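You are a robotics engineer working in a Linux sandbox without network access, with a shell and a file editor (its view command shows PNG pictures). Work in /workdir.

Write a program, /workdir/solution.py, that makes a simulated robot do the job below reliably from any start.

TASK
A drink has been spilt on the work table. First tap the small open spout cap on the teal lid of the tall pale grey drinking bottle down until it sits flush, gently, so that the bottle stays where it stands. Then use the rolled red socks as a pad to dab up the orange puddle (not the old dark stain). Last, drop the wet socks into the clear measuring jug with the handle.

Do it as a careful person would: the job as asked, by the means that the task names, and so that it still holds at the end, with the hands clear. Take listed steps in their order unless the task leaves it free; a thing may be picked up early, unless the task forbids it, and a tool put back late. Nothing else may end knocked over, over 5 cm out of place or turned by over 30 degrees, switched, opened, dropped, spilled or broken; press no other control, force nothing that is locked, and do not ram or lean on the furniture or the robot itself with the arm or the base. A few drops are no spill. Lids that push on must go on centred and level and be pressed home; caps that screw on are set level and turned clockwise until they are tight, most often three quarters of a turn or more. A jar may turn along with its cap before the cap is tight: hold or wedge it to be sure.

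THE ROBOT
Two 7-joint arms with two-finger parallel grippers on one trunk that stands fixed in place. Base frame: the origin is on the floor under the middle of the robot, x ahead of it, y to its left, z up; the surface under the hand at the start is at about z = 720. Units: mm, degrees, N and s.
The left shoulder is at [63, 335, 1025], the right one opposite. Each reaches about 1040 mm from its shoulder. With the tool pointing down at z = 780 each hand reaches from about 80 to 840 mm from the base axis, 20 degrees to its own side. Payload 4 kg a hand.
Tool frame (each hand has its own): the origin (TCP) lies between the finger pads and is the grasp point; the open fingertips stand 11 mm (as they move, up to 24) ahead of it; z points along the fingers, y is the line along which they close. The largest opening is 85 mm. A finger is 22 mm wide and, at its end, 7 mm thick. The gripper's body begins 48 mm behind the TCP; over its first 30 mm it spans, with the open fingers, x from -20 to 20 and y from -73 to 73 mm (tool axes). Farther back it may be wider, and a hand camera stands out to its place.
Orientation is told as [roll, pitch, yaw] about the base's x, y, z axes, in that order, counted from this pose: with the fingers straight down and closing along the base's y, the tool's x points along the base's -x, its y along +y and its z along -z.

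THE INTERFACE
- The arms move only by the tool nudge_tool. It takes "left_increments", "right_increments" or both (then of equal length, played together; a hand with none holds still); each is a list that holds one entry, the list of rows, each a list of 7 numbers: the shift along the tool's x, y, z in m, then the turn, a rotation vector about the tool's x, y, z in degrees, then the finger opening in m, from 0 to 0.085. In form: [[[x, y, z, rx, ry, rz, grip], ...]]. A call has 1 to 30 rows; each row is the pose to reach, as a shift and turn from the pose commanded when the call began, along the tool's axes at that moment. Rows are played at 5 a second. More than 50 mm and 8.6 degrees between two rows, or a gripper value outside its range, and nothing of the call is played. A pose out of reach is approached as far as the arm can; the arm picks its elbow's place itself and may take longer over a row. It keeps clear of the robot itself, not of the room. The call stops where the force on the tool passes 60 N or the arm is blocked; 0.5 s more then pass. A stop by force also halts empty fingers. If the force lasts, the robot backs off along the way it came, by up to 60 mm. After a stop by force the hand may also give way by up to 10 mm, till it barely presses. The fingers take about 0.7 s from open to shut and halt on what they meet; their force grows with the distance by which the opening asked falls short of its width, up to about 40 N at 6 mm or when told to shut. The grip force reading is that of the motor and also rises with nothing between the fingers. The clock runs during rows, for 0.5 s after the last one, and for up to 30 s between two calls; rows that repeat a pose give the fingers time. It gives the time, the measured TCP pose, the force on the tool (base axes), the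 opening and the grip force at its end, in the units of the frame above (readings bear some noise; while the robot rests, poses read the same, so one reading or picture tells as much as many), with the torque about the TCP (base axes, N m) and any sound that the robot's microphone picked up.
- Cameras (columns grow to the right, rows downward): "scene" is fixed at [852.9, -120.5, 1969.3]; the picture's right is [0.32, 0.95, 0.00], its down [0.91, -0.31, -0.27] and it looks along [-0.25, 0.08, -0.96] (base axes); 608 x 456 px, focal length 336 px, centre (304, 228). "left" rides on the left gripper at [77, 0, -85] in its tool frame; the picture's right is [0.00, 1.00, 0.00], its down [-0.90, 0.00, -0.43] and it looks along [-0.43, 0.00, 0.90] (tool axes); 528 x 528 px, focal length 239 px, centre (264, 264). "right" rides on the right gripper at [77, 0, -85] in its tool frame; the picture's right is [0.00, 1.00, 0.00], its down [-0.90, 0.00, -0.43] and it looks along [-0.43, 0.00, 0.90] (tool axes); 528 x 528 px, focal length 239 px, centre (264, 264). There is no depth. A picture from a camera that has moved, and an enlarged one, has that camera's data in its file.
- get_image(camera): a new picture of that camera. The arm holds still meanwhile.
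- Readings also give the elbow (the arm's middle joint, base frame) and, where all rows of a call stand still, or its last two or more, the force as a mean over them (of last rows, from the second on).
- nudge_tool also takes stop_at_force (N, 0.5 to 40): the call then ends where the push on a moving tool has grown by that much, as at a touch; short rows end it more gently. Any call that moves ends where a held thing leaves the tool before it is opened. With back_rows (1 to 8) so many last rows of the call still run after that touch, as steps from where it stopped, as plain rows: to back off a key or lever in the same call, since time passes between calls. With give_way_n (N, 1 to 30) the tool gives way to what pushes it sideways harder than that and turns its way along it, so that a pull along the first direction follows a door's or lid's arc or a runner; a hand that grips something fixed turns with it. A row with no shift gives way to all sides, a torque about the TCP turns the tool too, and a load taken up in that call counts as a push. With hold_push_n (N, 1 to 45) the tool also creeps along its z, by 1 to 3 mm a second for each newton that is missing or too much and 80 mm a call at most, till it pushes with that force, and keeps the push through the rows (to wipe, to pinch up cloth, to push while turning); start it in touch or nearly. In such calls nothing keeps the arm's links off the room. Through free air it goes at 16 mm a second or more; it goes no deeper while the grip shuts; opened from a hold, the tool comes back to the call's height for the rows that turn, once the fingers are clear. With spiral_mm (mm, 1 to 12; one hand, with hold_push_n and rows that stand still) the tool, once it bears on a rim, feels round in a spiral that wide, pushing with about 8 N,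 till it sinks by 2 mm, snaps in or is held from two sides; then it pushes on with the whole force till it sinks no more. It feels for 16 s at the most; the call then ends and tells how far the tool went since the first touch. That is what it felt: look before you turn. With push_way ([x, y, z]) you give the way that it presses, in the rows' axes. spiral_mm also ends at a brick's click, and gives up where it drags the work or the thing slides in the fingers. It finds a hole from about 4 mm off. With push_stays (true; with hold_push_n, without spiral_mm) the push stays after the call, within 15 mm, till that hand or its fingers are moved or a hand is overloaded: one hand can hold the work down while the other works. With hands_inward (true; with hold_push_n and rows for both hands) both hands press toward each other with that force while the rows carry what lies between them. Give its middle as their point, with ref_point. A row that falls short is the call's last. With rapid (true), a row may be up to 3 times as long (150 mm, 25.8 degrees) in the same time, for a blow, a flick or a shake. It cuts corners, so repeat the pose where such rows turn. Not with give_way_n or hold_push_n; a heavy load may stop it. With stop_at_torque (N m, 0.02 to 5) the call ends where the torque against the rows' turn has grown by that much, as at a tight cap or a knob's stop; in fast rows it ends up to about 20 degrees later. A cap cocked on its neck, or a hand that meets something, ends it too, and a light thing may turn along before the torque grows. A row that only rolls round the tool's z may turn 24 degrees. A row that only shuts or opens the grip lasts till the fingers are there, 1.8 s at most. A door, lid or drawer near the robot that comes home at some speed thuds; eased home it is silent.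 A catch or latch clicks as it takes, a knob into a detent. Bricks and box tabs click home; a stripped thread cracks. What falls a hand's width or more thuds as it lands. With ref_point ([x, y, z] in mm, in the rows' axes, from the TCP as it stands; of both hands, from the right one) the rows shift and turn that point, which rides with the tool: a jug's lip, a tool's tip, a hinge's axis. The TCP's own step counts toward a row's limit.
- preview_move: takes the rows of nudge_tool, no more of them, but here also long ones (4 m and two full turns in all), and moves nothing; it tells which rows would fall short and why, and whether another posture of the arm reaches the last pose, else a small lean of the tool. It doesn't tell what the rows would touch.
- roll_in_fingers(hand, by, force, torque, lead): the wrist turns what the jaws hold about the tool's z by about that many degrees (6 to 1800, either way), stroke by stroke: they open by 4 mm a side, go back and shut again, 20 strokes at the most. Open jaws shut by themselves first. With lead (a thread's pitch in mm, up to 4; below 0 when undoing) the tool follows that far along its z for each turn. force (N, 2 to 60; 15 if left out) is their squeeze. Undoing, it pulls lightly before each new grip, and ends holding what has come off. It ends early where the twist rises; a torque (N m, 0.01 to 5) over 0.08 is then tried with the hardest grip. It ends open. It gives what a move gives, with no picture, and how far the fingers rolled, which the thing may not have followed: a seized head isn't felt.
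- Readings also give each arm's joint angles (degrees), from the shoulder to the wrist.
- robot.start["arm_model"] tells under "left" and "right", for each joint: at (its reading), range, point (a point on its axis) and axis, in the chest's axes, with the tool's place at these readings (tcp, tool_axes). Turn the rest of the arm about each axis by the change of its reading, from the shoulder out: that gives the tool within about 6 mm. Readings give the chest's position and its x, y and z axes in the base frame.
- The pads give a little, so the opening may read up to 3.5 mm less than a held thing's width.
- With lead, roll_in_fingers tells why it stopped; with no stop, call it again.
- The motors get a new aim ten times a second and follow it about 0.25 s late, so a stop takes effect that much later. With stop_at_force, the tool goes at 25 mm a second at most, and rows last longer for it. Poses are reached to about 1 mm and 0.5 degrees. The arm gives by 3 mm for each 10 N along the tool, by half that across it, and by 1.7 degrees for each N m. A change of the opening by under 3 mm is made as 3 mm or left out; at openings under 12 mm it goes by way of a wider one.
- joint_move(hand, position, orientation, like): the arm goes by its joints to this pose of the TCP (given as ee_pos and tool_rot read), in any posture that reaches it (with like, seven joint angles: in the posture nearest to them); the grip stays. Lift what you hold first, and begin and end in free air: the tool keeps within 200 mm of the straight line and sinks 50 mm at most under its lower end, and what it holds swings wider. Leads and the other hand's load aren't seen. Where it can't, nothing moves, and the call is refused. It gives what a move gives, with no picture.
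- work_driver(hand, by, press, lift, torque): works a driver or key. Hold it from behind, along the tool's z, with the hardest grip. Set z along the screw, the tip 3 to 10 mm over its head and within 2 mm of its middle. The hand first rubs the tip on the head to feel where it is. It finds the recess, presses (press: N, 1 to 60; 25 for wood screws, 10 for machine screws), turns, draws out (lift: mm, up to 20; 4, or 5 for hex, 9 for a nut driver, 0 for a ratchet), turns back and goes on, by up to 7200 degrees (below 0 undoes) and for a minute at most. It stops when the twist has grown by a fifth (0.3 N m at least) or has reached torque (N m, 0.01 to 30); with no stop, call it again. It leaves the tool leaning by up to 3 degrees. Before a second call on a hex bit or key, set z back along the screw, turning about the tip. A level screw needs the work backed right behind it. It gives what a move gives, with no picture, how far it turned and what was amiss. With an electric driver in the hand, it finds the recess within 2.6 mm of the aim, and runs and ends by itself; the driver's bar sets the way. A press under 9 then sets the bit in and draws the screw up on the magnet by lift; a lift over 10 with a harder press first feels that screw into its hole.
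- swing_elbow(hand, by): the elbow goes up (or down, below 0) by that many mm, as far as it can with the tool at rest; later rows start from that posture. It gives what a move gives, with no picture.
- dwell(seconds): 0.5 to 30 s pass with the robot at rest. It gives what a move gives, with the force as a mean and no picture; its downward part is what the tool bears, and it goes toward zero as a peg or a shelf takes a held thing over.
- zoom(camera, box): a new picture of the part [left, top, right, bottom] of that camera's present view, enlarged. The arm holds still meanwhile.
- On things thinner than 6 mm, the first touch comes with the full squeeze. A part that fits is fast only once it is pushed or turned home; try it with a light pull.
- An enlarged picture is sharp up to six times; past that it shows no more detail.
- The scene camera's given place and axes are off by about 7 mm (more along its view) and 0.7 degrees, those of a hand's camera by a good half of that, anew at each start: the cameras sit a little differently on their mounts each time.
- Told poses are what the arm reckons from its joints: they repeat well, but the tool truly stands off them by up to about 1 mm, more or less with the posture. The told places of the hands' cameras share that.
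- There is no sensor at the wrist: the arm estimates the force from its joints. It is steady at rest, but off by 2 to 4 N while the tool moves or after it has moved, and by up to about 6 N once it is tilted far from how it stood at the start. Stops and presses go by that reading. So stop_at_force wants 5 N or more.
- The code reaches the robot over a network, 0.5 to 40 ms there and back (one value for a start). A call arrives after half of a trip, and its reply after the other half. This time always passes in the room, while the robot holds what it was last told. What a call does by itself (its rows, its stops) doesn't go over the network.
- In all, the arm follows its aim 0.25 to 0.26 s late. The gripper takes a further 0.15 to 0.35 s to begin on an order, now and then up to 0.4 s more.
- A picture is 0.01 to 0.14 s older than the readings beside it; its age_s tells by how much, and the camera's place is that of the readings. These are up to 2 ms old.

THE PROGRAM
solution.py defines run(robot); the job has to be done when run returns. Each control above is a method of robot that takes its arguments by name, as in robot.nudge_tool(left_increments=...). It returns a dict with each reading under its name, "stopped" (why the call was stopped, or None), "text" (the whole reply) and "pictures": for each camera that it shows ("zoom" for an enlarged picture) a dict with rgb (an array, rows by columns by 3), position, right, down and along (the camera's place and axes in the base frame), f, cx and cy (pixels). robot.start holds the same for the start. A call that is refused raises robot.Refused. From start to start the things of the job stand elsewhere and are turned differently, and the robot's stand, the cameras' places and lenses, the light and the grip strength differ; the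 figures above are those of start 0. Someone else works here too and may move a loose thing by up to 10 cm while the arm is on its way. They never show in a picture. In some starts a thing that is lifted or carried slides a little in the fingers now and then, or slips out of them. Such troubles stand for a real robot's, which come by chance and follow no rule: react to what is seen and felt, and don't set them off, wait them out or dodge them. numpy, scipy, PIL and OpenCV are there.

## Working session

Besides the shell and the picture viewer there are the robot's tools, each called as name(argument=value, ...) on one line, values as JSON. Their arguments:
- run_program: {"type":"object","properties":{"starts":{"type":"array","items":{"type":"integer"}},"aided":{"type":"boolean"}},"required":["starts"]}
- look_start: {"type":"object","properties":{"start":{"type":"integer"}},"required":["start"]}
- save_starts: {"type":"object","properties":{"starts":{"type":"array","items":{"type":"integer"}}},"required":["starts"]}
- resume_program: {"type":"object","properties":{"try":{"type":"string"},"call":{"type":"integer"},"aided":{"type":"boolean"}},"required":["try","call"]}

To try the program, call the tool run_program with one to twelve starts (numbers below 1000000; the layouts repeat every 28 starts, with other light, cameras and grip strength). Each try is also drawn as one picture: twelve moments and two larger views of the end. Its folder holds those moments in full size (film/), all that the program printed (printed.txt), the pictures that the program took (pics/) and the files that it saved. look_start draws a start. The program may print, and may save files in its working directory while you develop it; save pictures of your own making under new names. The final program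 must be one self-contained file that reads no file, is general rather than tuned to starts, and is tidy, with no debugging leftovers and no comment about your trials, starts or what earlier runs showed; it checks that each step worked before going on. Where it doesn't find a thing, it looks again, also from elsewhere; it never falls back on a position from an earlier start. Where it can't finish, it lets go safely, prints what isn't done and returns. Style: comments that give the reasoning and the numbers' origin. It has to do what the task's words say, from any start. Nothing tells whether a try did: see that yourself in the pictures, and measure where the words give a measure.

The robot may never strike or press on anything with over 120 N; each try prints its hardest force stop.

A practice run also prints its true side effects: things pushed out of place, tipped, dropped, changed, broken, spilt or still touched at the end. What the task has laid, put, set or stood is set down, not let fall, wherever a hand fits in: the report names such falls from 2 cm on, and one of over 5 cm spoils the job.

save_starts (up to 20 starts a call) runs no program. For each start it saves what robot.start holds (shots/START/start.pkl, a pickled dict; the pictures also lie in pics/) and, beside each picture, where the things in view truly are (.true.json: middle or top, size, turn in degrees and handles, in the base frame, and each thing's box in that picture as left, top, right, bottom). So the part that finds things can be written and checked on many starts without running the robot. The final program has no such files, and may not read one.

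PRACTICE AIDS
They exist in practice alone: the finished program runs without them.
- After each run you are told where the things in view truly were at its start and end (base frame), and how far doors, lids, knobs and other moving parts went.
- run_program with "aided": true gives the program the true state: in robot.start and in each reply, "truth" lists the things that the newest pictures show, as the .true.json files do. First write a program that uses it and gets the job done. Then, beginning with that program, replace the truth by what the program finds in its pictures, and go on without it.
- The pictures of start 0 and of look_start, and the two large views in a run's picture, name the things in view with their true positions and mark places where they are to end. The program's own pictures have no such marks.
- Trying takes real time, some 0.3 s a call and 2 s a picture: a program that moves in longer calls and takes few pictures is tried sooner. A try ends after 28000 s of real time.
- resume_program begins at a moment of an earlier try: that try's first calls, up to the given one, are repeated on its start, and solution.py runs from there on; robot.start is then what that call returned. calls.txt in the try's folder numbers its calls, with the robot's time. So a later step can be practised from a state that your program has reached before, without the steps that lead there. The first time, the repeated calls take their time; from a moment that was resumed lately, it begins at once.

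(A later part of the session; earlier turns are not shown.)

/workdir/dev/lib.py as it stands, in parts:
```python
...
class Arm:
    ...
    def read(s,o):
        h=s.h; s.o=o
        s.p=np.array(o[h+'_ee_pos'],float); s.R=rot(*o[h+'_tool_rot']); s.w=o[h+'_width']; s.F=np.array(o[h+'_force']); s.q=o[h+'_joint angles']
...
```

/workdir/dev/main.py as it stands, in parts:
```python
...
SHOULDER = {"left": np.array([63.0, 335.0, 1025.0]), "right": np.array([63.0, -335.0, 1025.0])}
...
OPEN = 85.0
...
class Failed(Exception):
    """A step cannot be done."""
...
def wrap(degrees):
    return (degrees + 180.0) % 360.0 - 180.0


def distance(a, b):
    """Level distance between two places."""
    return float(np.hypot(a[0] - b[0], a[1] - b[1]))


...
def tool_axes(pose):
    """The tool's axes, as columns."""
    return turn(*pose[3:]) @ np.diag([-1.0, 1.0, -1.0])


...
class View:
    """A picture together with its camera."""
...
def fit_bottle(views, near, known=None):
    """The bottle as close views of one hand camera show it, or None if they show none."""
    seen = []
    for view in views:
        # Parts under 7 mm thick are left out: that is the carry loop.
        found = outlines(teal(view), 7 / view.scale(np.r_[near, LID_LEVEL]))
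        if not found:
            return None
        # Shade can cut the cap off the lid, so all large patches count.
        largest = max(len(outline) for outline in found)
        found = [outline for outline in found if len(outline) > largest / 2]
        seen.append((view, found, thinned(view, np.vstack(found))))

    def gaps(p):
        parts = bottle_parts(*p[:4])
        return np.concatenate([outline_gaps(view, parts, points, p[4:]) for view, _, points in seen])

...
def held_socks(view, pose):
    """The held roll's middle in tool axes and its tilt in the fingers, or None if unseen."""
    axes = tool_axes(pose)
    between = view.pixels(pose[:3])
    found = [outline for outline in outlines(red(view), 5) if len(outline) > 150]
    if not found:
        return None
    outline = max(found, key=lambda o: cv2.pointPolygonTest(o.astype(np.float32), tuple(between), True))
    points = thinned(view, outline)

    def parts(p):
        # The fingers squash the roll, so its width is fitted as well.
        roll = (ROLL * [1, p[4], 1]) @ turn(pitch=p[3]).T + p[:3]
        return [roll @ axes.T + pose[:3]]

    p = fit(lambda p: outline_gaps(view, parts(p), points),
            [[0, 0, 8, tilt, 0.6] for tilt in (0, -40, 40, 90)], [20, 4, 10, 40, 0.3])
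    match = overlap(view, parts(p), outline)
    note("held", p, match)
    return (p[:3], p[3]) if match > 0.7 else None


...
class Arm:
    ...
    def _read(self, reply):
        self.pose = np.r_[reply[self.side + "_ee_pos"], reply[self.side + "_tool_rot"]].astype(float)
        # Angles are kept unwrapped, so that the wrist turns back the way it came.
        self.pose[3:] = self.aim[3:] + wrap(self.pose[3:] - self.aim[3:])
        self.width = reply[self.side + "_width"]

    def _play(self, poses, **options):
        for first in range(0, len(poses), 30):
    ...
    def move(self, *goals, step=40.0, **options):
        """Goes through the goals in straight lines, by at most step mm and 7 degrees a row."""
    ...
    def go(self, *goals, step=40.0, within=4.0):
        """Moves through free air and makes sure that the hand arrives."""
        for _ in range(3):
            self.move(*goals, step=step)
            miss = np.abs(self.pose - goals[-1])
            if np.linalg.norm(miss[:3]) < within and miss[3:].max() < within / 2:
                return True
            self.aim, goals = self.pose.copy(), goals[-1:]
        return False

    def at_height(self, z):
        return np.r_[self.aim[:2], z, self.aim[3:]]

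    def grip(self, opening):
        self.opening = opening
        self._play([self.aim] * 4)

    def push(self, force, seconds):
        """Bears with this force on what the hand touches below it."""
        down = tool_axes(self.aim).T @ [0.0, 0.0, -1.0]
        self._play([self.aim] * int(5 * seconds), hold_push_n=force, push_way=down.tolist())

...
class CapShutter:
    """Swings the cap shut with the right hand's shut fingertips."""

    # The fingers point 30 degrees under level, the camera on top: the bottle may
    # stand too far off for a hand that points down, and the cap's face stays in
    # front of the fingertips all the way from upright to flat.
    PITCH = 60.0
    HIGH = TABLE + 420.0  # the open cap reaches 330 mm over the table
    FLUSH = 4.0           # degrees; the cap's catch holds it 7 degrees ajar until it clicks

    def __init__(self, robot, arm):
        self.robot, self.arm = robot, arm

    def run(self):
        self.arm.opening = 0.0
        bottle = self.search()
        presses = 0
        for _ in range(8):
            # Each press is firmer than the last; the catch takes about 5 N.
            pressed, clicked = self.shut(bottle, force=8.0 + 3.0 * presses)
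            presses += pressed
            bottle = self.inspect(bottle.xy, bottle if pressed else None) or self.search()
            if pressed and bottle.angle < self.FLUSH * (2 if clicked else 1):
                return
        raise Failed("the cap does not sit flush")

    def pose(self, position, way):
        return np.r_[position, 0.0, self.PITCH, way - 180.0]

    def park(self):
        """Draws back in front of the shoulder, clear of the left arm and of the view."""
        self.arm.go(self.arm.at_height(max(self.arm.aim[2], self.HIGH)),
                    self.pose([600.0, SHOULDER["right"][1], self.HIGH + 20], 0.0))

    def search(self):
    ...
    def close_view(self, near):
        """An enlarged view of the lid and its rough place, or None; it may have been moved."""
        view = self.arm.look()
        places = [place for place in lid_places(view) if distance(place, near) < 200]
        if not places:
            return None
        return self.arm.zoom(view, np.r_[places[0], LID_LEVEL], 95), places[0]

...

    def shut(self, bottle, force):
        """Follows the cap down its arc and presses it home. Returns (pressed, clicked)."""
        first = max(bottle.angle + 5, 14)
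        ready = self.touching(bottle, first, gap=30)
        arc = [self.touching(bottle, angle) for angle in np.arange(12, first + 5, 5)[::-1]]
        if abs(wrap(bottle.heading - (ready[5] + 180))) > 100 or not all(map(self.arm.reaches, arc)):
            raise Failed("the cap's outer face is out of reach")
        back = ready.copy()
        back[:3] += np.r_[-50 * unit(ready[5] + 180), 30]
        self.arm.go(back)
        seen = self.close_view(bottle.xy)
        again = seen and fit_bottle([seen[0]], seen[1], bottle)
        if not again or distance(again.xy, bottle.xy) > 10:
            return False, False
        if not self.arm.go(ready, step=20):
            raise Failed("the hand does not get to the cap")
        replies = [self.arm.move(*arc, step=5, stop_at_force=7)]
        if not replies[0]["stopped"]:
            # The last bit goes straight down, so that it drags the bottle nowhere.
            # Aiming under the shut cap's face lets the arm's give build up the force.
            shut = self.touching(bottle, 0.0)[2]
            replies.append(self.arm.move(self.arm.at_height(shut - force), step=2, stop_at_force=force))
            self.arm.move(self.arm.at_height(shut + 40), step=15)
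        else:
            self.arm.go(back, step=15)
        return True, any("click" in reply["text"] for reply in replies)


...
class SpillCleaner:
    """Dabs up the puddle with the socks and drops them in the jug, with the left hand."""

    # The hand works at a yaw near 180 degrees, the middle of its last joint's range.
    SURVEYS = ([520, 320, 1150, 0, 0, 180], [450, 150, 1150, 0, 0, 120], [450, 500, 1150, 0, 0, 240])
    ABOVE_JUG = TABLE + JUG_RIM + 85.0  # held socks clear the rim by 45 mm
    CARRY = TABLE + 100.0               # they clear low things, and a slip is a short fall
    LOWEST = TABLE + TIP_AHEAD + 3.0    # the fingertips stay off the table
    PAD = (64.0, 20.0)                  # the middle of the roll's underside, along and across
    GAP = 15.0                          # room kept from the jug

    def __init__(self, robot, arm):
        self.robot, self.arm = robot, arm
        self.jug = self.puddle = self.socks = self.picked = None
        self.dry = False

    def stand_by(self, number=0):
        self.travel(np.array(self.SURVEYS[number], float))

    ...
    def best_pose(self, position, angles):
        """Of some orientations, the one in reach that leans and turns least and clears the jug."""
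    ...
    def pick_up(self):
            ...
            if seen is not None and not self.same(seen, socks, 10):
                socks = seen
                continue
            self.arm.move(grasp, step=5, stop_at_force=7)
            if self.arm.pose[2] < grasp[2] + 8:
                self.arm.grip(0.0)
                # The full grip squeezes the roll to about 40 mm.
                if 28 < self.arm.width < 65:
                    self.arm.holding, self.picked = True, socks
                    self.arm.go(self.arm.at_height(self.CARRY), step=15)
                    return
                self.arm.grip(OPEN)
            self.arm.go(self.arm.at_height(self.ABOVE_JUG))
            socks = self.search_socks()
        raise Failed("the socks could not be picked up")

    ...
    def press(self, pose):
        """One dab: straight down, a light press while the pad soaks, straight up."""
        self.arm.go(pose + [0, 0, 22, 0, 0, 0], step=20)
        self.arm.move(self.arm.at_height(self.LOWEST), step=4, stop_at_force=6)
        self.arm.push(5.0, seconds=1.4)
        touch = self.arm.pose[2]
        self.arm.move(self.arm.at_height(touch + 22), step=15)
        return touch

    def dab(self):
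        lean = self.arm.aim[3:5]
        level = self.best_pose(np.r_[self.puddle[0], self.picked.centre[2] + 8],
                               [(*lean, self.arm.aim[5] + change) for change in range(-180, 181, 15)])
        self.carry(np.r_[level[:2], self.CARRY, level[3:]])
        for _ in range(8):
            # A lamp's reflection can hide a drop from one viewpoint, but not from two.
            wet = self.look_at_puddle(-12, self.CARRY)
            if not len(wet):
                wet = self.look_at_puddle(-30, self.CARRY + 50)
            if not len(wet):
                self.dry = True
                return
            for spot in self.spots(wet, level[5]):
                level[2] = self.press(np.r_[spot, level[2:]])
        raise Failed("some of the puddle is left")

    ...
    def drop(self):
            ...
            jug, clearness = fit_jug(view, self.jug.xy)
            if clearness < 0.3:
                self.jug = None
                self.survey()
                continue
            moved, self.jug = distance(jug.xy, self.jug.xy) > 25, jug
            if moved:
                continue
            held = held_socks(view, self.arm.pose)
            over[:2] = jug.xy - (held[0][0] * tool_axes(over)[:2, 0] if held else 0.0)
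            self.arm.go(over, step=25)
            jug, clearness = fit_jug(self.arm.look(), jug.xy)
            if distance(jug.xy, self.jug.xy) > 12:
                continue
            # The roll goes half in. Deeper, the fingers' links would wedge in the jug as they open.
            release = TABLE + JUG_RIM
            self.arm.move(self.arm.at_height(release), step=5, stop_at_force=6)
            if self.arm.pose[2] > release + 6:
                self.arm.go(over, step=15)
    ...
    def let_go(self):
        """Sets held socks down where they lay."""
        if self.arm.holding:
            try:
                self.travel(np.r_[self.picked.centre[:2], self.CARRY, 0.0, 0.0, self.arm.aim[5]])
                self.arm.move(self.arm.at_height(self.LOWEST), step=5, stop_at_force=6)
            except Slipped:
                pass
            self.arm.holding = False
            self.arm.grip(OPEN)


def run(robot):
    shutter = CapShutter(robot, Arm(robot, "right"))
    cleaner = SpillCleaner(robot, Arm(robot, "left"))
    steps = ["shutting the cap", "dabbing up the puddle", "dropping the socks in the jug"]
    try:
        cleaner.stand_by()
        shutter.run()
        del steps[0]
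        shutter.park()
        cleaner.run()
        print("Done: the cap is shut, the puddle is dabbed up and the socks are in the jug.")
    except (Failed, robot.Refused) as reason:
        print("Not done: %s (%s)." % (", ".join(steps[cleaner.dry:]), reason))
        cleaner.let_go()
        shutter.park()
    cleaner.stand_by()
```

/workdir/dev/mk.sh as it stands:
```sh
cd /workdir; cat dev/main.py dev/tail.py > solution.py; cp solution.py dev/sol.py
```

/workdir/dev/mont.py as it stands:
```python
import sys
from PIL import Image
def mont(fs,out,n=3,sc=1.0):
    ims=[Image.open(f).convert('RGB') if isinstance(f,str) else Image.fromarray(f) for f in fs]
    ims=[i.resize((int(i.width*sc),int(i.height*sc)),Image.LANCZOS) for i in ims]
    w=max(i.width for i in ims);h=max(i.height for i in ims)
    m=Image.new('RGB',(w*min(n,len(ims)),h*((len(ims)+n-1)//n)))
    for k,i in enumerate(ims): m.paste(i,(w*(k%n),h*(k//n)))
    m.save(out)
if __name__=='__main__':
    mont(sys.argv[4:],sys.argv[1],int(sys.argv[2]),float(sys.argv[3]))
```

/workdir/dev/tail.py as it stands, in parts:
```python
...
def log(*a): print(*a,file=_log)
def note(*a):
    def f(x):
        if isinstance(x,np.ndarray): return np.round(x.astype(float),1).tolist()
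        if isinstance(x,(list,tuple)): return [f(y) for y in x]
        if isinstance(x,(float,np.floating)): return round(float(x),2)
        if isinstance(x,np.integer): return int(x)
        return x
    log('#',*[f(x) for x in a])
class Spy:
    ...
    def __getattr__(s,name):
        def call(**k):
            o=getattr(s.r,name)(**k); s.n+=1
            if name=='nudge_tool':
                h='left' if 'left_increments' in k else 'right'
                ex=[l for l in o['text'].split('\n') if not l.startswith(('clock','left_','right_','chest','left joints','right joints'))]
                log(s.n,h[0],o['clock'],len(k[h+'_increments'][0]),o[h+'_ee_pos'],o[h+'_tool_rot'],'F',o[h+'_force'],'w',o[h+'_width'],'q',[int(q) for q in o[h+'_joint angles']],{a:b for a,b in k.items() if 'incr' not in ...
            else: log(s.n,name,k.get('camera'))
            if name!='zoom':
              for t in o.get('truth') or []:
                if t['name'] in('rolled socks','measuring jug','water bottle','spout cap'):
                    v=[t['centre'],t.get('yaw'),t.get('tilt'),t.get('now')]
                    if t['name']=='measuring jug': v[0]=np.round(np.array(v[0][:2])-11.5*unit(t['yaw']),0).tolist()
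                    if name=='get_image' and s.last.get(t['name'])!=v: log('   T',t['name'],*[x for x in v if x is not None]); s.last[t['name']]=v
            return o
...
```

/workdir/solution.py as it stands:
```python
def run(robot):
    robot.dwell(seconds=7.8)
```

```bash
cd /workdir && for s in 1 2 4 6 7 8 9; do echo "== $s"; grep -E '^#|   T' runs/012_start$s/log.txt | grep -vE 'jug place|puddles|# pose' | cut -c1-110 | sed 's/   T rolled socks/Ts/; s/   T measuring jug/Tj/; s/   T water bottle/Tb/; s/   T spout cap/Tc/' | tr '\n' ';' | cut -c1-1500; echo; done
```

```text
== 1
Tc [872.0, -190.0, 1012.0] 80.0;Ts [273.0, 135.0, 750.0] -44.0 0;Tj [358.0, 290.0] 173.0 0;Tb [910.0, -190.0, 826.0] 90.0 0;# bottle [917.3, -187.6, 2.2, 81.0, 0.0, 0.4, -0.1] 0.94 0.81;# bottle [919.1, -189.0, 1.6, 82.0, 0.0, 0.0, -1.8] 0.94 0.78;Tc [910.0, -190.0, 991.0] -0.0;# bottle [917.8, -188.3, 2.5, 3.1, 0.0, 0.1, -3.3] 0.93 0.73;# jug [358.0, 287.2] 0.8 6 172 1.56;# socks [[0.32, [[-100.4, 220.0, 748.4], 59.42, False]], [0.88, [[268.2, 127.7, 748.5], 131.22, False]]];# socks [[0.96, [[270.3, 131.1, 750.7], 135.37, False]]];# socks [[0.96, [[270.4, 131.6, 752.0], 135.85, False]]];Ts [420.0, 149.0, 808.0] -30.0 0;# wet 57821 [464.3, 64.3] [536.4, 148.0];Ts [420.0, 149.0, 804.0] -30.0 0;# wet 0 None None;Ts [404.0, 158.0, 854.0] -30.0 1;# wet 0 None None;Ts [300.0, 321.0, 958.0] -30.0 0;# jug [360.5, 288.5] 0.75 6 174 1.02;# held [-0.6, 2.3, 5.9, 8.1, 0.6] 0.93;Ts [362.0, 288.0, 938.0] -30.0 0;# jug [360.5, 288.5] 0.5 6 176 1.23;Ts [361.0, 289.0, 755.0] -32.0 1;# socks [[0.97, [[355.1, 286.4, 749.7], 147.76, False]]];

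== 2
Tc [872.0, -190.0, 1012.0] 80.0;Ts [354.0, 127.0, 750.0] 6.0 0;Tj [357.0, 357.0] 110.0 0;Tb [910.0, -190.0, 826.0] 90.0 0;# bottle [910.1, -187.5, 2.9, 79.8, -0.0, 0.1, -2.9] 0.93 0.78;# bottle [910.1, -186.9, 2.2, 79.8, 0.0, -0.4, -4.0] 0.93 0.79;Tc [910.0, -190.0, 991.0] -0.0;# bottle [910.2, -187.7, 3.0, 2.3, -0.1, -0.0, -4.3] 0.92 0.74;# jug [358.2, 350.8] 0.77 6 110 1.55;# socks [[0.24, [[-202.5, 442.3, 761.0], 170.55, True]], [0.9, [[356.8, 119.3, 748.0], 9.88, False]]];# socks [[0.95, [[356.1, 121.2, 750.4], 6.09, False]]];# socks [[0.95, [[355.9, 121.6, 749.9], 5.83, False]]];Ts [409.0, 140.0, 809.0] -24.0 0;# wet 58153 [464.6, 63.6] [536.7, 147.0];Ts [407.0, 139.0, 779.0] -24.0 9;# wet 0 None None;Ts [391.0, 146.0, 830.0] -24.0 9;# wet 0 None None;Ts [292.0, 379.0, 929.0] -24.0 9;# jug [357.0, 350.8] 0.7 6 108 1.33;# held [4.0, 3.0, 8.0, 14.5, 0.4] 0.8;Ts [350.0, 353.0, 909.0] -24.0 10;# jug [359.5, 352.0] 0.46 0 110 1.45;Ts [357.0, 354.0, 757.0] -17.0 4;Tj [356.0, 357.0] 110.0 0;# socks [[0.97, [[354.5, 348.4, 750.5], 162.78, False]]];

== 4
Tc [872.0, -140.0, 1012.0] 80.0;Ts [273.0, 147.0, 750.0] 61.0 0;Tj [312.0, 395.0] -2.0 0;Tb [910.0, -140.0, 826.0] 90.0 0;# bottle [906.3, -142.1, 2.6, 78.1, -0.1, 0.7, 0.6] 0.93 0.79;# bottle [906.3, -141.5, 2.1, 78.5, 0.0, 0.5, 0.9] 0.93 0.75;Tc [910.0, -140.0, 991.0] -0.0;# bottle [905.9, -142.9, 2.4, 2.1, 0.0, 1.0, 1.3] 0.9 0.66;# jug [304.8, 393.8] 0.84 0 358 1.53;# socks [[0.57, [[-3.8, 500.8, 748.3], 130.33, False]], [0.92, [[273.6, 141.2, 746.4], 61.0, False]]];# socks [[0.95, [[280.0, 145.7, 748.4], 61.31, False]]];# socks [[0.95, [[279.1, 145.2, 748.2], 61.21, False]]];Ts [425.0, 196.0, 809.0] 151.0 13;# wet 51332 [462.2, 117.2] [532.4, 198.2];Ts [424.0, 195.0, 809.0] 151.0 14;# wet 0 None None;Ts [409.0, 204.0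, 859.0] 151.0 14;# wet 0 None None;Ts [248.0, 423.0, 961.0] 151.0 15;# jug [304.8, 395.0] 0.74 0 358 1.07;# held [-0.4, -0.7, 16.4, -5.4, 0.7] 0.89;Ts [307.0, 393.0, 940.0] 152.0 14;# jug [306.0, 395.0] 0.51 0 126 0.78;Ts [307.0, 395.0, 758.0] 146.0 26;# socks [[0.38, [[64.5, 517.6, 747.9], 117.49, False]], [0.93, [[303.5, 398.6, 746.9], 146.2, False]]];

== 6
Tc [872.0, -190.0, 1012.0] 80.0;Ts [319.0, 88.0, 750.0] 166.0 0;Tj [277.0, 497.0] -73.0 0;Tb [910.0, -190.0, 826.0] 90.0 0;# bottle [911.4, -189.1, 3.3, 79.0, -0.0, 0.3, -0.8] 0.95 0.85;# bottle [911.4, -189.1, 3.1, 79.3, 0.0, 0.2, -0.6] 0.93 0.77;Tc [910.0, -190.0, 991.0] -0.0;# bottle [912.0, -190.8, 3.3, 3.3, 0.1, -0.1, -3.6] 0.93 0.77;# jug [279.5, 501.5] 0.78 0 288 1.5;# socks [[0.41, [[38.0, 894.7, 747.8], 28.88, False]]];# socks [[0.46, [[-210.8, 560.6, 760.9], 162.17, True]], [0.93, [[321.3, 93.2, 748.2], 164.59, False]]];# socks [[0.92, [[322.2, 89.8, 746.2], 167.05, False]]];# socks [[0.92, [[322.1, 89.8, 745.1], 167.24, False]]];Ts [413.0, 146.0, 814.0] 152.0 0;# wet 56856 [467.2, 67.0] [536.8, 147.7];Ts [412.0, 145.0, 811.0] 152.0 0;# wet 0 None None;Ts [396.0, 154.0, 860.0] 152.0 0;# wet 0 None None;Ts [215.0, 534.0, 961.0] 152.0 0;# jug [280.8, 500.2] 0.71 0 286 1.39;# held [-2.9, -2.5, 14.4, -4.2, 0.6] 0.88;Ts [279.0, 500.0, 940.0] 152.0 0;# jug [279.5, 500.2] 0.47 0 180 0.87;Ts [276.0, 500.0, 757.0] 149.0 1;# socks [[0.6, [[26.5, 545.2, 748.4], 2.41, False]], [0.92, [[277.1, 505.2, 745.5], 149.56, False]]];

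== 7
Tc [922.0, -190.0, 1012.0] 80.0;Ts [323.0, 123.0, 750.0] 30.0 0;Tj [366.0, 317.0] 144.0 0;Tb [960.0, -190.0, 826.0] 90.0 0;# bottle [958.3, -183.4, 2.5, 80.7, 0.0, 1.1, 3.3] 0.94 0.82;# bottle [959.1, -184.4, 1.6, 79.9, 0.0, 0.5, 1.4] 0.94 0.81;Tc [960.0, -190.0, 991.0] -0.0;# bottle [958.8, -184.2, 2.5, 2.4, 0.0, 0.8, 1.1] 0.93 0.78;# jug [378.2, 309.8] 0.78 -6 144 1.56;# socks [[0.89, [[332.6, 115.9, 745.4], 33.06, False]]];# socks [[0.94, [[332.1, 118.0, 747.8], 30.78, False]]];# socks [[0.94, [[331.1, 118.0, 746.2], 30.38, False]]];Ts [479.0, 152.0, 812.0] -29.0 0;# wet 49589 [518.1, 62.7] [587.6, 142.8];Ts [478.0, 153.0, 809.0] -29.0 0;# wet 0 None None;Ts [464.0, 162.0, 860.0] -29.0 0;# wet 0 None None;Ts [315.0, 346.0, 959.0] -29.0 0;# jug [374.5, 308.5] 0.71 -6 140 0.82;# held [-0.7, 4.7, 12.7, 8.3, 0.5] 0.91;Ts [370.0, 312.0, 939.0] -29.0 0;# jug [377.0, 307.2] 0.46 -12 142 1.29;Ts [369.0, 316.0, 756.0] -25.0 7;# socks [[0.21, [[221.9, 227.2, 761.7], 1.34, True]], [0.95, [[369.5, 306.3, 748.8], 154.45, False]]];

== 8
Tc [922.0, -190.0, 1012.0] 80.0;Ts [349.0, 182.0, 750.0] 150.0 0;Tj [355.0, 337.0] -163.0 0;Tb [960.0, -190.0, 826.0] 90.0 0;# bottle [957.4, -187.5, 1.4, 79.7, -0.0, 0.1, -1.7] 0.95 0.84;# bottle [958.2, -187.4, 0.8, 79.7, 0.0, -0.2, -2.7] 0.95 0.82;Tc [960.0, -190.0, 991.0] -0.0;# bottle [957.7, -187.6, 1.7, 2.3, -0.0, -0.0, -3.3] 0.93 0.81;# jug [360.2, 335.0] 0.81 -6 198 1.16;# socks [[0.97, [[353.2, 184.9, 751.7], 150.21, False]]];# socks [[0.95, [[349.8, 181.7, 747.1], 150.48, False]]];# socks [[0.96, [[349.0, 181.2, 747.2], 150.91, False]]];Ts [468.0, 158.0, 812.0] 151.0 0;# wet 57716 [512.4, 63.2] [583.8, 145.6];Ts [468.0, 159.0, 809.0] 150.0 0;# wet 0 None None;Ts [452.0, 167.0, 859.0] 150.0 0;# wet 0 None None;Ts [301.0, 369.0, 959.0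] 150.0 0;# jug [357.8, 333.8] 0.69 0 196 1.39;# held [-2.3, 2.4, 13.4, -0.4, 0.6] 0.85;Ts [360.0, 333.0, 939.0] 150.0 0;# jug [356.5, 333.8] 0.5 0 196 1.14;Ts [359.0, 339.0, 757.0] 155.0 6;# socks [[0.94, [[355.0, 338.9, 747.5], 155.32, False]]];

== 9
Tc [872.0, -140.0, 1012.0] 80.0;Ts [451.0, 314.0, 750.0] 11.0 0;Tj [304.0, 496.0] 100.0 0;Tb [910.0, -140.0, 826.0] 90.0 0;# bottle [911.4, -140.1, 2.8, 79.8, -0.1, 0.5, -1.2] 0.91 0.71;# bottle [911.5, -139.8, 1.8, 80.3, 0.0, 0.2, -1.4] 0.92 0.69;Tc [911.0, -140.0, 991.0] -0.0;# bottle [911.2, -140.0, 2.7, 1.7, -0.0, 0.6, -0.8] 0.91 0.67;# jug [304.0, 489.2] 0.82 6 100 1.65;# socks [];# socks [[0.94, [[452.7, 305.9, 748.9], 10.69, False]]];# socks [[0.93, [[453.9, 305.0, 747.5], 10.82, False]]];# socks [[0.96, [[454.3, 305.7, 748.9], 10.67, False]]];Ts [414.0, 192.0, 811.0] -19.0 0;# wet 56610 [464.1, 112.4] [536.0, 195.6];Ts [415.0, 192.0, 808.0] -19.0 14;# wet 0 None None;Ts [398.0, 197.0, 858.0] -19.0 14;# wet 0 None None;Ts [242.0, 514.0, 956.0] -19.0 15;# jug [301.5, 489.2] 0.7 6 100 1.48;# held [0.6, 6.3, 15.5, -1.2, 0.6] 0.89;Ts [302.0, 491.0, 936.0] -19.0 15;# jug [305.2, 488.0] 0.46 0 102 1.46;Ts [304.0, 493.0, 757.0] -26.0 51;# socks [[0.24, [[-63.5, 461.5, 761.9], 0.34, True]], [0.92, [[302.1, 488.1, 747.1], 154.09, False]]];
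```

```bash
cd /workdir && sed -n '/^34 /,$p' runs/012_start2/log.txt | cut -c1-130 | sed 's/ q \[[^]]*\]//'; ls runs/012_start2/pics | tail -30 | tr '\n' ' '
```

```text
34 l 48.9 13 [356.5, 121.7, 758.6] [-0.1, 0.1, -173.8] F [0.1, 0.0, 2.5] w 85.2 {'stop_at_force':
35 l 51.8 4 [356.3, 121.5, 760.4] [-0.3, 0.2, -173.6] F [0.2, 0.7, 6.8] w 42.0  
36 l 53.9 5 [356.5, 121.8, 819.9] [0.1, 0.2, -173.8] F [-2.0, -0.1, 0.3] w 42.0  
# pose [492.5, 102.4, 758.4, 0.0, 0.0, 156.1] 29.91 149.46
37 l 55.8 7 [492.8, 103.4, 820.4] [0.0, -0.2, 156.3] F [-0.6, -0.3, 0.1] w 42.0  
38 l 57.3 5 [410.8, 138.9, 820.2] [0.0, 0.0, 156.3] F [-0.3, -1.7, 1.4] w 42.0  
39 get_image left
   T rolled socks [409.0, 140.0, 809.0] -24.0 0
40 zoom left
# wet 58153 [464.6, 63.6] [536.7, 147.0]
41 l 59.1 6 [507.9, 138.2, 780.3] [0.0, -0.1, 156.4] F [-1.8, 0.5, 1.5] w 42.0  
42 l 61.1 9 [507.7, 138.0, 760.5] [0.0, -0.1, 156.3] F [-1.4, 0.4, 1.8] w 42.0 {'stop_at_force': 6} st
43 l 63.0 7 [507.8, 137.9, 760.4] [0.0, 0.1, 156.4] F [-1.9, 0.6, 5.9] w 42.0 {'hold_push_n': 5.0} 
44 l 63.9 2 [507.6, 137.7, 781.2] [0.0, -0.1, 156.3] F [0.1, 0.5, -0.5] w 42.0  
45 l 65.7 2 [525.4, 106.7, 789.2] [-0.1, 0.5, 155.7] F [-2.6, -2.3, 15.5] w 35.2  
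46 l 66.4 1 [526.1, 107.6, 789.7] [0.3, 0.5, 156.1] F [-1.0, -2.3, 25.1] w 33.2  
47 l 67.1 1 [526.2, 107.9, 789.5] [0.1, 0.4, 156.2] F [0.5, -1.5, 36.2] w 32.8  
48 l 68.1 11 [526.6, 107.5, 790.0] [0.1, 0.4, 156.1] F [-1.6, -0.7, 2.8] w 33.6 {'stop_at_force': 6} s
49 l 70.0 7 [526.8, 107.1, 789.9] [0.2, 0.4, 156.2] F [-1.6, -0.5, 4.7] w 33.2 {'hold_push_n': 5.0} 
50 l 70.9 2 [526.5, 107.8, 810.2] [0.1, 0.5, 156.2] F [-1.6, 0.7, -1.4] w 33.6  
51 l 72.0 3 [488.4, 124.6, 810.9] [-0.3, 0.1, 156.2] F [0.6, 1.4, 0.8] w 33.6  
52 l 74.0 17 [489.0, 124.2, 790.3] [-0.3, 0.1, 156.2] F [-1.0, -0.1, 0.9] w 33.6 {'stop_at_force': 6}
53 l 75.9 7 [489.2, 124.1, 790.1] [-0.3, 0.2, 156.2] F [-1.7, 0.3, 4.0] w 33.6 {'hold_push_n': 5.0} 
54 l 76.8 2 [488.5, 124.3, 809.7] [-0.3, 0.0, 156.2] F [0.4, -2.1, 0.3] w 33.6  
55 l 78.0 3 [515.0, 91.0, 809.1] [0.1, -0.4, 156.2] F [-1.4, -0.7, 0.0] w 33.6  
56 l 79.9 17 [516.1, 90.3, 790.4] [0.1, -0.3, 156.2] F [-2.7, -1.4, 2.9] w 33.6 {'stop_at_force': 6} 
57 l 81.9 7 [515.7, 90.4, 790.2] [0.2, -0.1, 156.2] F [-1.8, -1.0, 6.2] w 33.6 {'hold_push_n': 5.0} 
58 l 82.8 2 [515.2, 90.4, 810.8] [0.1, -0.4, 156.2] F [-0.9, -1.1, -1.5] w 33.6  
59 l 83.7 2 [480.8, 106.1, 811.5] [-0.1, 0.0, 155.9] F [-1.9, -0.4, 0.2] w 33.6  
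60 l 85.7 17 [481.6, 105.6, 790.2] [-0.1, 0.0, 155.9] F [0.2, 0.8, 1.4] w 33.6 {'stop_at_force': 6} s
61 l 87.6 7 [481.9, 105.4, 790.1] [0.0, 0.1, 155.9] F [-0.3, 0.9, 3.4] w 33.6 {'hold_push_n': 5.0} 
62 l 88.5 2 [481.1, 105.4, 810.1] [-0.1, -0.1, 155.9] F [0.1, 0.2, 2.6] w 33.6  
63 l 89.6 3 [507.9, 71.9, 809.2] [-0.1, -0.2, 155.9] F [0.0, 0.1, -0.3] w 33.6  
64 l 91.7 17 [507.7, 72.3, 790.3] [-0.1, -0.1, 155.9] F [-0.3, 1.8, 1.7] w 33.6 {'stop_at_force': 6} 
65 l 93.6 7 [507.9, 72.2, 790.1] [0.0, 0.1, 155.9] F [-0.6, 1.6, 4.0] w 33.6 {'hold_push_n': 5.0} 
66 l 94.5 2 [507.5, 72.7, 809.3] [0.0, 0.0, 155.9] F [-1.1, 0.7, 0.1] w 33.6  
67 l 95.5 2 [478.4, 88.8, 810.0] [0.0, -0.4, 156.4] F [0.4, 0.5, 0.8] w 33.6  
68 l 97.4 17 [478.0, 88.6, 790.4] [0.0, -0.3, 156.3] F [-0.6, 0.3, 2.0] w 33.6 {'stop_at_force': 6} s
69 l 99.3 7 [478.3, 88.4, 790.2] [0.0, -0.2, 156.3] F [-0.9, 0.5, 5.5] w 33.6 {'hold_push_n': 5.0} 
70 l 100.3 2 [477.8, 89.0, 810.5] [0.0, -0.4, 156.3] F [-0.7, 1.6, 1.2] w 33.6  
71 l 101.8 5 [411.1, 138.5, 818.8] [0.0, -0.2, 156.3] F [-1.1, -1.1, 2.2] w 33.6  
72 get_image left
   T rolled socks [407.0, 139.0, 779.0] -24.0 9
73 zoom left
# wet 0 None None
74 l 103.2 4 [395.0, 145.4, 869.4] [0.0, -0.1, 156.3] F [0.0, 0.8, 2.2] w 33.6  
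75 get_image left
   T rolled socks [391.0, 146.0, 830.0] -24.0 9
76 zoom left
# wet 0 None None
77 l 106.8 15 [296.9, 378.9, 968.4] [0.0, -0.1, 156.3] F [-0.4, 2.1, 0.3] w 33.6  
78 get_image left
   T rolled socks [292.0, 379.0, 929.0] -24.0 9
# jug [357.0, 350.8] 0.7 6 108 1.33
# held [4.0, 3.0, 8.0, 14.5, 0.4] 0.8
79 l 108.6 3 [354.6, 352.8, 948.6] [-0.1, -0.2, 156.3] F [-0.9, 0.0, -0.3] w 33.6  
80 get_image left
   T rolled socks [350.0, 353.0, 909.0] -24.0 10
# jug [359.5, 352.0] 0.46 0 110 1.45
81 l 113.4 18 [353.5, 353.1, 863.4] [-0.1, -0.2, 156.3] F [-1.5, 0.0, 2.8] w 33.6 {'stop_at_force':
82 l 115.3 4 [353.5, 353.1, 863.4] [-0.1, -0.2, 156.3] F [-1.5, 0.0, 3.1] w 64.4  
83 l 117.0 6 [353.6, 352.9, 948.6] [-0.1, -0.1, 156.3] F [-0.1, -0.9, 0.4] w 64.4  
84 get_image left
   T rolled socks [357.0, 354.0, 757.0] -17.0 4
   T measuring jug [356.0, 357.0] 110.0 0
# socks [[0.97, [[354.5, 348.4, 750.5], 162.78, False]]]
85 l 119.0 7 [520.4, 320.8, 1148.2] [0.2, -0.1, 179.9] F [-0.6, 2.2, 0.1] w 64.4  
031_left.json 031_left.png 032_scene.json 032_scene.png 034_left.json 034_left.png 035_left.json 035_left.png 038_left.json 038_left.png 040_left.json 040_left.png 048_left.json 048_left.png 049_zoom.json 049_zoom.png 089_left.json 089_left.png 090_zoom.json 090_zoom.png 092_left.json 092_left.png 093_zoom.json 093_zoom.png 095_left.json 095_left.png 098_left.json 098_left.png 103_left.json 103_left.png 
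```

```bash
cd /workdir && cat dev/lib.py | head -30; python3 dev/mont.py pics/m.png 3 1 runs/012_start2/pics/048_left.png runs/012_start2/pics/089_left.png runs/012_start2/pics/095_left.png runs/012_start2/pics/098_left.png runs/012_start2/pics/103_left.png $(ls runs/012_start2/pics/*_right.png | sed -n 4p); cat runs/012_start2/pics/095_left.json
```

```text
import numpy as np, cv2, pickle
from scipy.spatial.transform import Rotation as Rot
from PIL import Image
R0=np.diag([-1.,1,-1])
def rot(r,p,y): return Rot.from_euler('xyz',[r,p,y],degrees=True).as_matrix()@R0
def rpy(R): return Rot.from_matrix(R@R0).as_euler('xyz',degrees=True).tolist()
class Arm:
    def __init__(s,robot,h):
        s.r=robot; s.h=h; s.read(robot.start); s.grip=min(85,s.w)
    def read(s,o):
        h=s.h; s.o=o
        s.p=np.array(o[h+'_ee_pos'],float); s.R=rot(*o[h+'_tool_rot']); s.w=o[h+'_width']; s.F=np.array(o[h+'_force']); s.q=o[h+'_joint angles']
    def rows(s,way,step=40,turn=7):
        rows=[]; p,R=s.p,s.R
        for p1,R1 in way:
            p1=np.array(p1,float)
            rv=Rot.from_matrix(R.T@R1).as_rotvec()
            n=max(1,int(np.ceil(max(np.linalg.norm(p1-p)/step,np.degrees(np.linalg.norm(rv))/turn))))
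            for i in range(1,n+1):
                rows.append((p+(p1-p)*i/n,R@Rot.from_rotvec(rv*i/n).as_matrix()))
            p,R=p1,R1
        return rows
    def play(s,poses,grip=None,**k):
        if grip is not None: s.grip=grip
        for i in range(0,len(poses),30):
            rows=[[*(s.R.T@(p-s.p)/1000),*Rot.from_matrix(s.R.T@R).as_rotvec(degrees=True),s.grip/1000] for p,R in poses[i:i+30]]
            rows=[[float(x) for x in r] for r in rows]
            o=s.r.nudge_tool(**{s.h+'_increments':[rows]},**k); s.read(o)
            if o['stopped']: break
        print('  ',s.h,'t',o['clock'],'want',np.round(poses[-1][0],1),'at',s.p,o[s.h+'_tool_rot'],'F',s.F,'w',s.w,o[s.h+'_finger_force'],'q',s.q,o['stopped'], list(o.get('pictures',{})))
{"position": [366.3, 347.9, 1052.9], "right": [-0.4026, -0.9154, 0.0006], "down": [-0.8254, 0.3633, 0.4322], "along": [-0.3958, 0.1736, -0.9018], "f": 238.9, "cx": 264.0, "cy": 264.0, "age_s": 0.033}
```

View /workdir/pics/m.png

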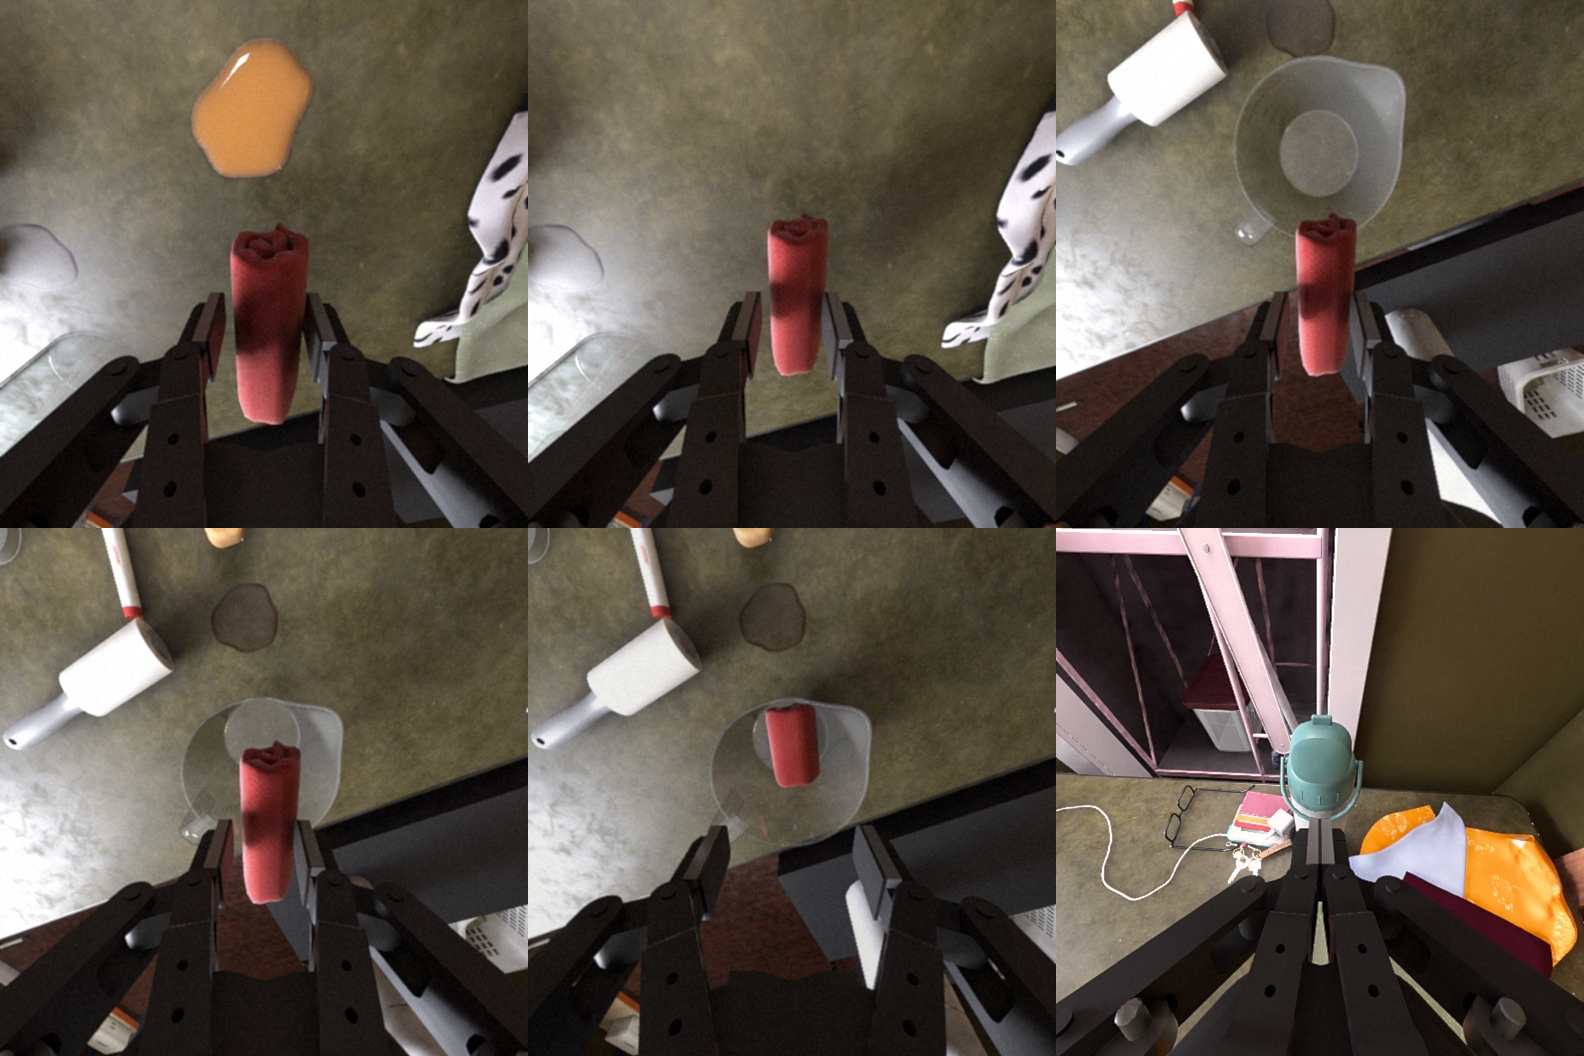

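```bash
cd /workdir && python3 - <<'E'
m=open('dev/main.py').read()
def rep(a,b):
    global m
    assert m.count(a)==1,(m.count(a),a)
    m=m.replace(a,b)
rep('''            [[0, 0, 8, tilt, 0.6] for tilt in (0, -40, 40, 90)], [20, 4, 10, 40, 0.3])''',
    '''            [[0, 0, out, tilt, 0.6] for out in (10, 35) for tilt in (0, -45, 45, 90)], [20, 4, 25, 40, 0.3])''')
rep('''        self.width = reply[self.side + "_width"]
''','''        self.width = reply[self.side + "_width"]
        self.force = float(np.linalg.norm(reply[self.side + "_force"]))
''')
rep('''        """Moves through free air and makes sure that the hand arrives."""
        for _ in range(3):
            self.move(*goals, step=step)
            miss = np.abs(self.pose - goals[-1])
            if np.linalg.norm(miss[:3]) < within and miss[3:].max() < within / 2:
                return True
            self.aim, goals = self.pose.copy(), goals[-1:]
        return False
''','''        """Moves through free air. Returns whether the hand arrived."""
        for _ in range(3):
            self.move(*goals, step=step)
            miss = np.abs(self.pose - goals[-1])
            if np.linalg.norm(miss[:3]) < within and miss[3:].max() < within / 2:
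                return True
            self.aim, goals = self.pose.copy(), goals[-1:]
            # The force reading errs by 6 N at most: with more, something is in the way.
            if self.force > 8:
                break
        return False

    def take_posture(self, pose, joints):
        """Goes to a high pose by the joints, so that the wrist starts out unwound."""
        try:
            reply = self.robot.joint_move(hand=self.side, position=pose[:3].tolist(),
                                          orientation=wrap(pose[3:]).tolist(), like=joints)
        except self.robot.Refused:
            note("refused")
            self.go(pose)
            return
        self.aim = pose.copy()
        self._read(reply)
        self.aim = self.pose.copy()
''')
rep('''        self.arm.opening = 0.0
        bottle = self.search()''','''        self.arm.take_posture(self.pose(self.PARKED, 0.0), [0, -2, 0, 116, 0, 6, 0])
        self.arm.opening = 0.0
        bottle = self.search()''')
rep('''    FLUSH = 4.0 ''','''    PARKED = np.array([600.0, SHOULDER["right"][1], HIGH + 20])
    FLUSH = 4.0 ''')
rep('''        self.arm.go(self.arm.at_height(max(self.arm.aim[2], self.HIGH)),
                    self.pose([600.0, SHOULDER["right"][1], self.HIGH + 20], 0.0))''',
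'''        self.arm.go(self.arm.at_height(max(self.arm.aim[2], self.HIGH)), self.pose(self.PARKED, 0.0))''')
rep('''        self.arm.go(back)
        seen = self.close_view(bottle.xy)
        again = seen and fit_bottle([seen[0]], seen[1], bottle)
        if not again or distance(again.xy, bottle.xy) > 10:
            return False, False
        if not self.arm.go(ready, step=20):
            raise Failed("the hand does not get to the cap")
''','''        for pose in (back, ready):
            if not self.arm.go(pose, step=25):
                raise Failed("the hand does not get to the cap")
            if not self.still_there(bottle):
                self.arm.go(back)
                return False, False
''')
rep('''    def shut(self, bottle, force):''','''    def still_there(self, bottle):
        seen = self.close_view(bottle.xy)
        again = seen and fit_bottle([seen[0]], seen[1], bottle)
        return bool(again) and distance(again.xy, bottle.xy) < 10

    def shut(self, bottle, force):''')
rep('''    def stand_by(self, number=0):''','''    def get_ready(self):
        self.arm.take_posture(np.array(self.SURVEYS[0], float), [0, 20, 0, 62, 0, 97, 0])

    def stand_by(self, number=0):''')
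rep('''        cleaner.stand_by()
        shutter.run()''','''        cleaner.get_ready()
        shutter.run()''')
rep('''        """One dab: straight down, a light press while the pad soaks, straight up."""
        self.arm.go(pose + [0, 0, 22, 0, 0, 0], step=20)
        self.arm.move(self.arm.at_height(self.LOWEST), step=4, stop_at_force=6)
        self.arm.push(5.0, seconds=1.4)
        touch = self.arm.pose[2]
        self.arm.move(self.arm.at_height(touch + 22), step=15)
        return touch
''','''        """One dab: straight down, a light press while the pad soaks, straight up."""
        above = pose + [0, 0, self.HOP, 0, 0, 0]
        self.arm.go(above, step=20)
        self.arm.move(self.arm.at_height(self.LOWEST), step=5, stop_at_force=6)
        self.arm.push(5.0, seconds=1.4)
        # An early touch means that the roll has slid towards the fingertips. It
        # rests on the table now, so it is let go and taken anew before it can fall.
        if self.arm.pose[2] > pose[2] + 18:
            self.arm.holding = False
            self.arm.grip(OPEN)
            raise Slipped
        self.arm.go(above, step=15)
''')
rep('''                level[2] = self.press(np.r_[spot, level[2:]])''','''                self.press(np.r_[spot, level[2:]])''')
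rep('''    PAD = (64.0''','''    HOP = 40.0                          # between dabs; a roll that slides does not drag
    PAD = (64.0''')
rep('''        level = self.best_pose(np.r_[self.puddle[0], self.picked.centre[2] + 8],''','''        level = self.best_pose(np.r_[self.puddle[0], self.picked[2]],''')
rep('''                    self.arm.holding, self.picked = True, socks''','''                    self.arm.holding, self.picked = True, grasp''')
rep('''np.r_[self.picked.centre[:2], self.CARRY, 0.0, 0.0, self.arm.aim[5]])''','''np.r_[self.picked[:2], self.CARRY, self.picked[3:]])''')
open('dev/main.py','w').write(m)
t=open('dev/tail.py').read()
t=t.replace("            else: log(s.n,name,k.get('camera'))","            elif name=='joint_move': log(s.n,name,k['hand'],o['clock'],o[k['hand']+'_ee_pos'],o[k['hand']+'_tool_rot'],o[k['hand']+'_joint angles'],o['stopped'])\n            else: log(s.n,name,k.get('camera'))")
open('dev/tail.py','w').write(t)
E
sh dev/mk.sh
cat > dev/t_held.py <<'E'
import sys,glob,re,json,os
sys.path.insert(0,'/workdir/dev'); os.chdir('/tmp')
import numpy as np, sol
from PIL import Image
from scipy.spatial.transform import Rotation
sol.note=lambda *a:None
def load(f):
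    d=json.load(open(f[:-4]+'.json')); d['rgb']=np.array(Image.open(f).convert('RGB')); return d
for run in sys.argv[1:]:
    run='/workdir/'+run
    L=open(run+'/log.txt').read().split('\n'); pics=sorted(glob.glob(run+'/pics/*_left.png'))
    pics=[p for p in pics if not os.path.basename(p).startswith('000')]
    k=-1; pose=None; w=85; T=None
    for i,l in enumerate(L):
        m=re.match(r'\d+ l \S+ \d+ (\[.*?\]) (\[.*?\]) F .* w (\S+)',l)
        if m: pose=np.r_[eval(m[1]),eval(m[2])]; w=float(m[3])
        if 'get_image left' in l:
            k+=1
            m=re.match(r'   T rolled socks (\[.*?\])',L[i+1])
            if m and w<50:
                v=sol.View(load(pics[k])); h=sol.held_socks(v,pose)
                t=sol.tool_axes(pose).T@(np.array(eval(m[1]))-pose[:3])
                print(run[-10:],os.path.basename(pics[k]),'true',t.round(),'fit',h and (h[0].round(),round(h[1])))
E
python3 dev/t_held.py runs/012_start2 runs/012_start4 runs/012_start7 runs/012_start9
```

```text
012_start2 048_left.png true [-2. -0. 11.] fit (array([-2.,  2., 11.]), 5)
012_start2 089_left.png true [-4.  1. 40.] fit (array([-4.,  4., 41.]), 3)
012_start2 092_left.png true [-4.  1. 39.] fit (array([-4.,  4., 40.]), 5)
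012_start2 095_left.png true [-4.  2. 39.] fit (array([-4.,  4., 40.]), 5)
012_start2 098_left.png true [-4.  2. 40.] fit (array([-4.,  4., 40.]), 5)
012_start4 047_left.png true [ 2. -1. 10.] fit (array([-0., -1., 11.]), 6)
012_start4 085_left.png true [ 2.  0. 10.] fit (array([-1., -1., 13.]), 3)
012_start4 088_left.png true [ 2.  0. 10.] fit (array([-1., -1., 15.]), -2)
012_start4 092_left.png true [ 2. -0. 10.] fit (array([-1., -1., 17.]), -6)
012_start4 094_left.png true [ 3. -0. 10.] fit (array([-0., -1., 17.]), -5)
012_start7 048_left.png true [-4.  0.  7.] fit (array([-1.,  4., 14.]), 7)
012_start7 086_left.png true [-5.  0.  8.] fit (array([-1.,  5., 14.]), 7)
012_start7 089_left.png true [-4.  0.  7.] fit (array([-2.,  5., 17.]), 0)
012_start7 093_left.png true [-5. -0.  8.] fit (array([-1.,  5., 14.]), 8)
012_start7 095_left.png true [-5. -0.  8.] fit (array([-2.,  5., 13.]), 8)
012_start9 050_left.png true [-1. -0.  8.] fit (array([-0.,  5.,  8.]), 3)
012_start9 089_left.png true [-0.  0. 11.] fit (array([ 1.,  6., 11.]), 2)
012_start9 092_left.png true [-0.  1. 11.] fit (array([ 1.,  6., 13.]), -2)
012_start9 096_left.png true [-0. -1. 13.] fit (array([ 0.,  6., 16.]), -2)
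012_start9 098_left.png true [-1.  0. 13.] fit (array([ 1.,  6., 18.]), -10)
```

```bash
cd /workdir && python3 - <<'E'
m=open('dev/main.py').read()
def rep(a,b):
    global m
    assert m.count(a)==1,(m.count(a),a)
    m=m.replace(a,b)
rep('''            held = held_socks(view, self.arm.pose)
            over[:2] = jug.xy - (held[0][0] * tool_axes(over)[:2, 0] if held else 0.0)
''','''            # Roll and jug are seen by the same camera, so its error drops out between them.
            over[:2] = jug.xy - (tool_axes(over) @ held_socks(view, self.arm.pose))[:2]
''')
rep('''    """The held roll's middle in tool axes and its tilt in the fingers, or None if unseen."""''',
    '''    """The held roll's middle in tool axes; where the picture doesn't tell, the TCP."""''')
rep('''    if not found:
        return None
    outline = max(found, key=lambda o: cv2.pointPolygonTest''','''    if not found:
        return np.zeros(3)
    outline = max(found, key=lambda o: cv2.pointPolygonTest''')
rep('''    return (p[:3], p[3]) if match > 0.7 else None''','''    return p[:3] if match > 0.7 else np.zeros(3)''')
open('dev/main.py','w').write(m)
E
sh dev/mk.sh
cat > dev/sum.sh <<'E'
# compact view of a run's log
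for d in "$@"; do echo "== $d"; grep -E '^#|   T|joint_move|out of reach|blocked|thud' $d/log.txt | grep -vE 'jug place|puddles|# pose|# socks|# held' | cut -c1-130 | sed -E 's/   T rolled socks/Ts/; s/   T measuring jug/Tj/; s/   T water bottle/Tb/; s/   T spout cap/Tc/; s/\.0\b//g; s/, /,/g' | tr '\n' ';' | cut -c1-1400; echo; done
E
```

```text
(no output)
```

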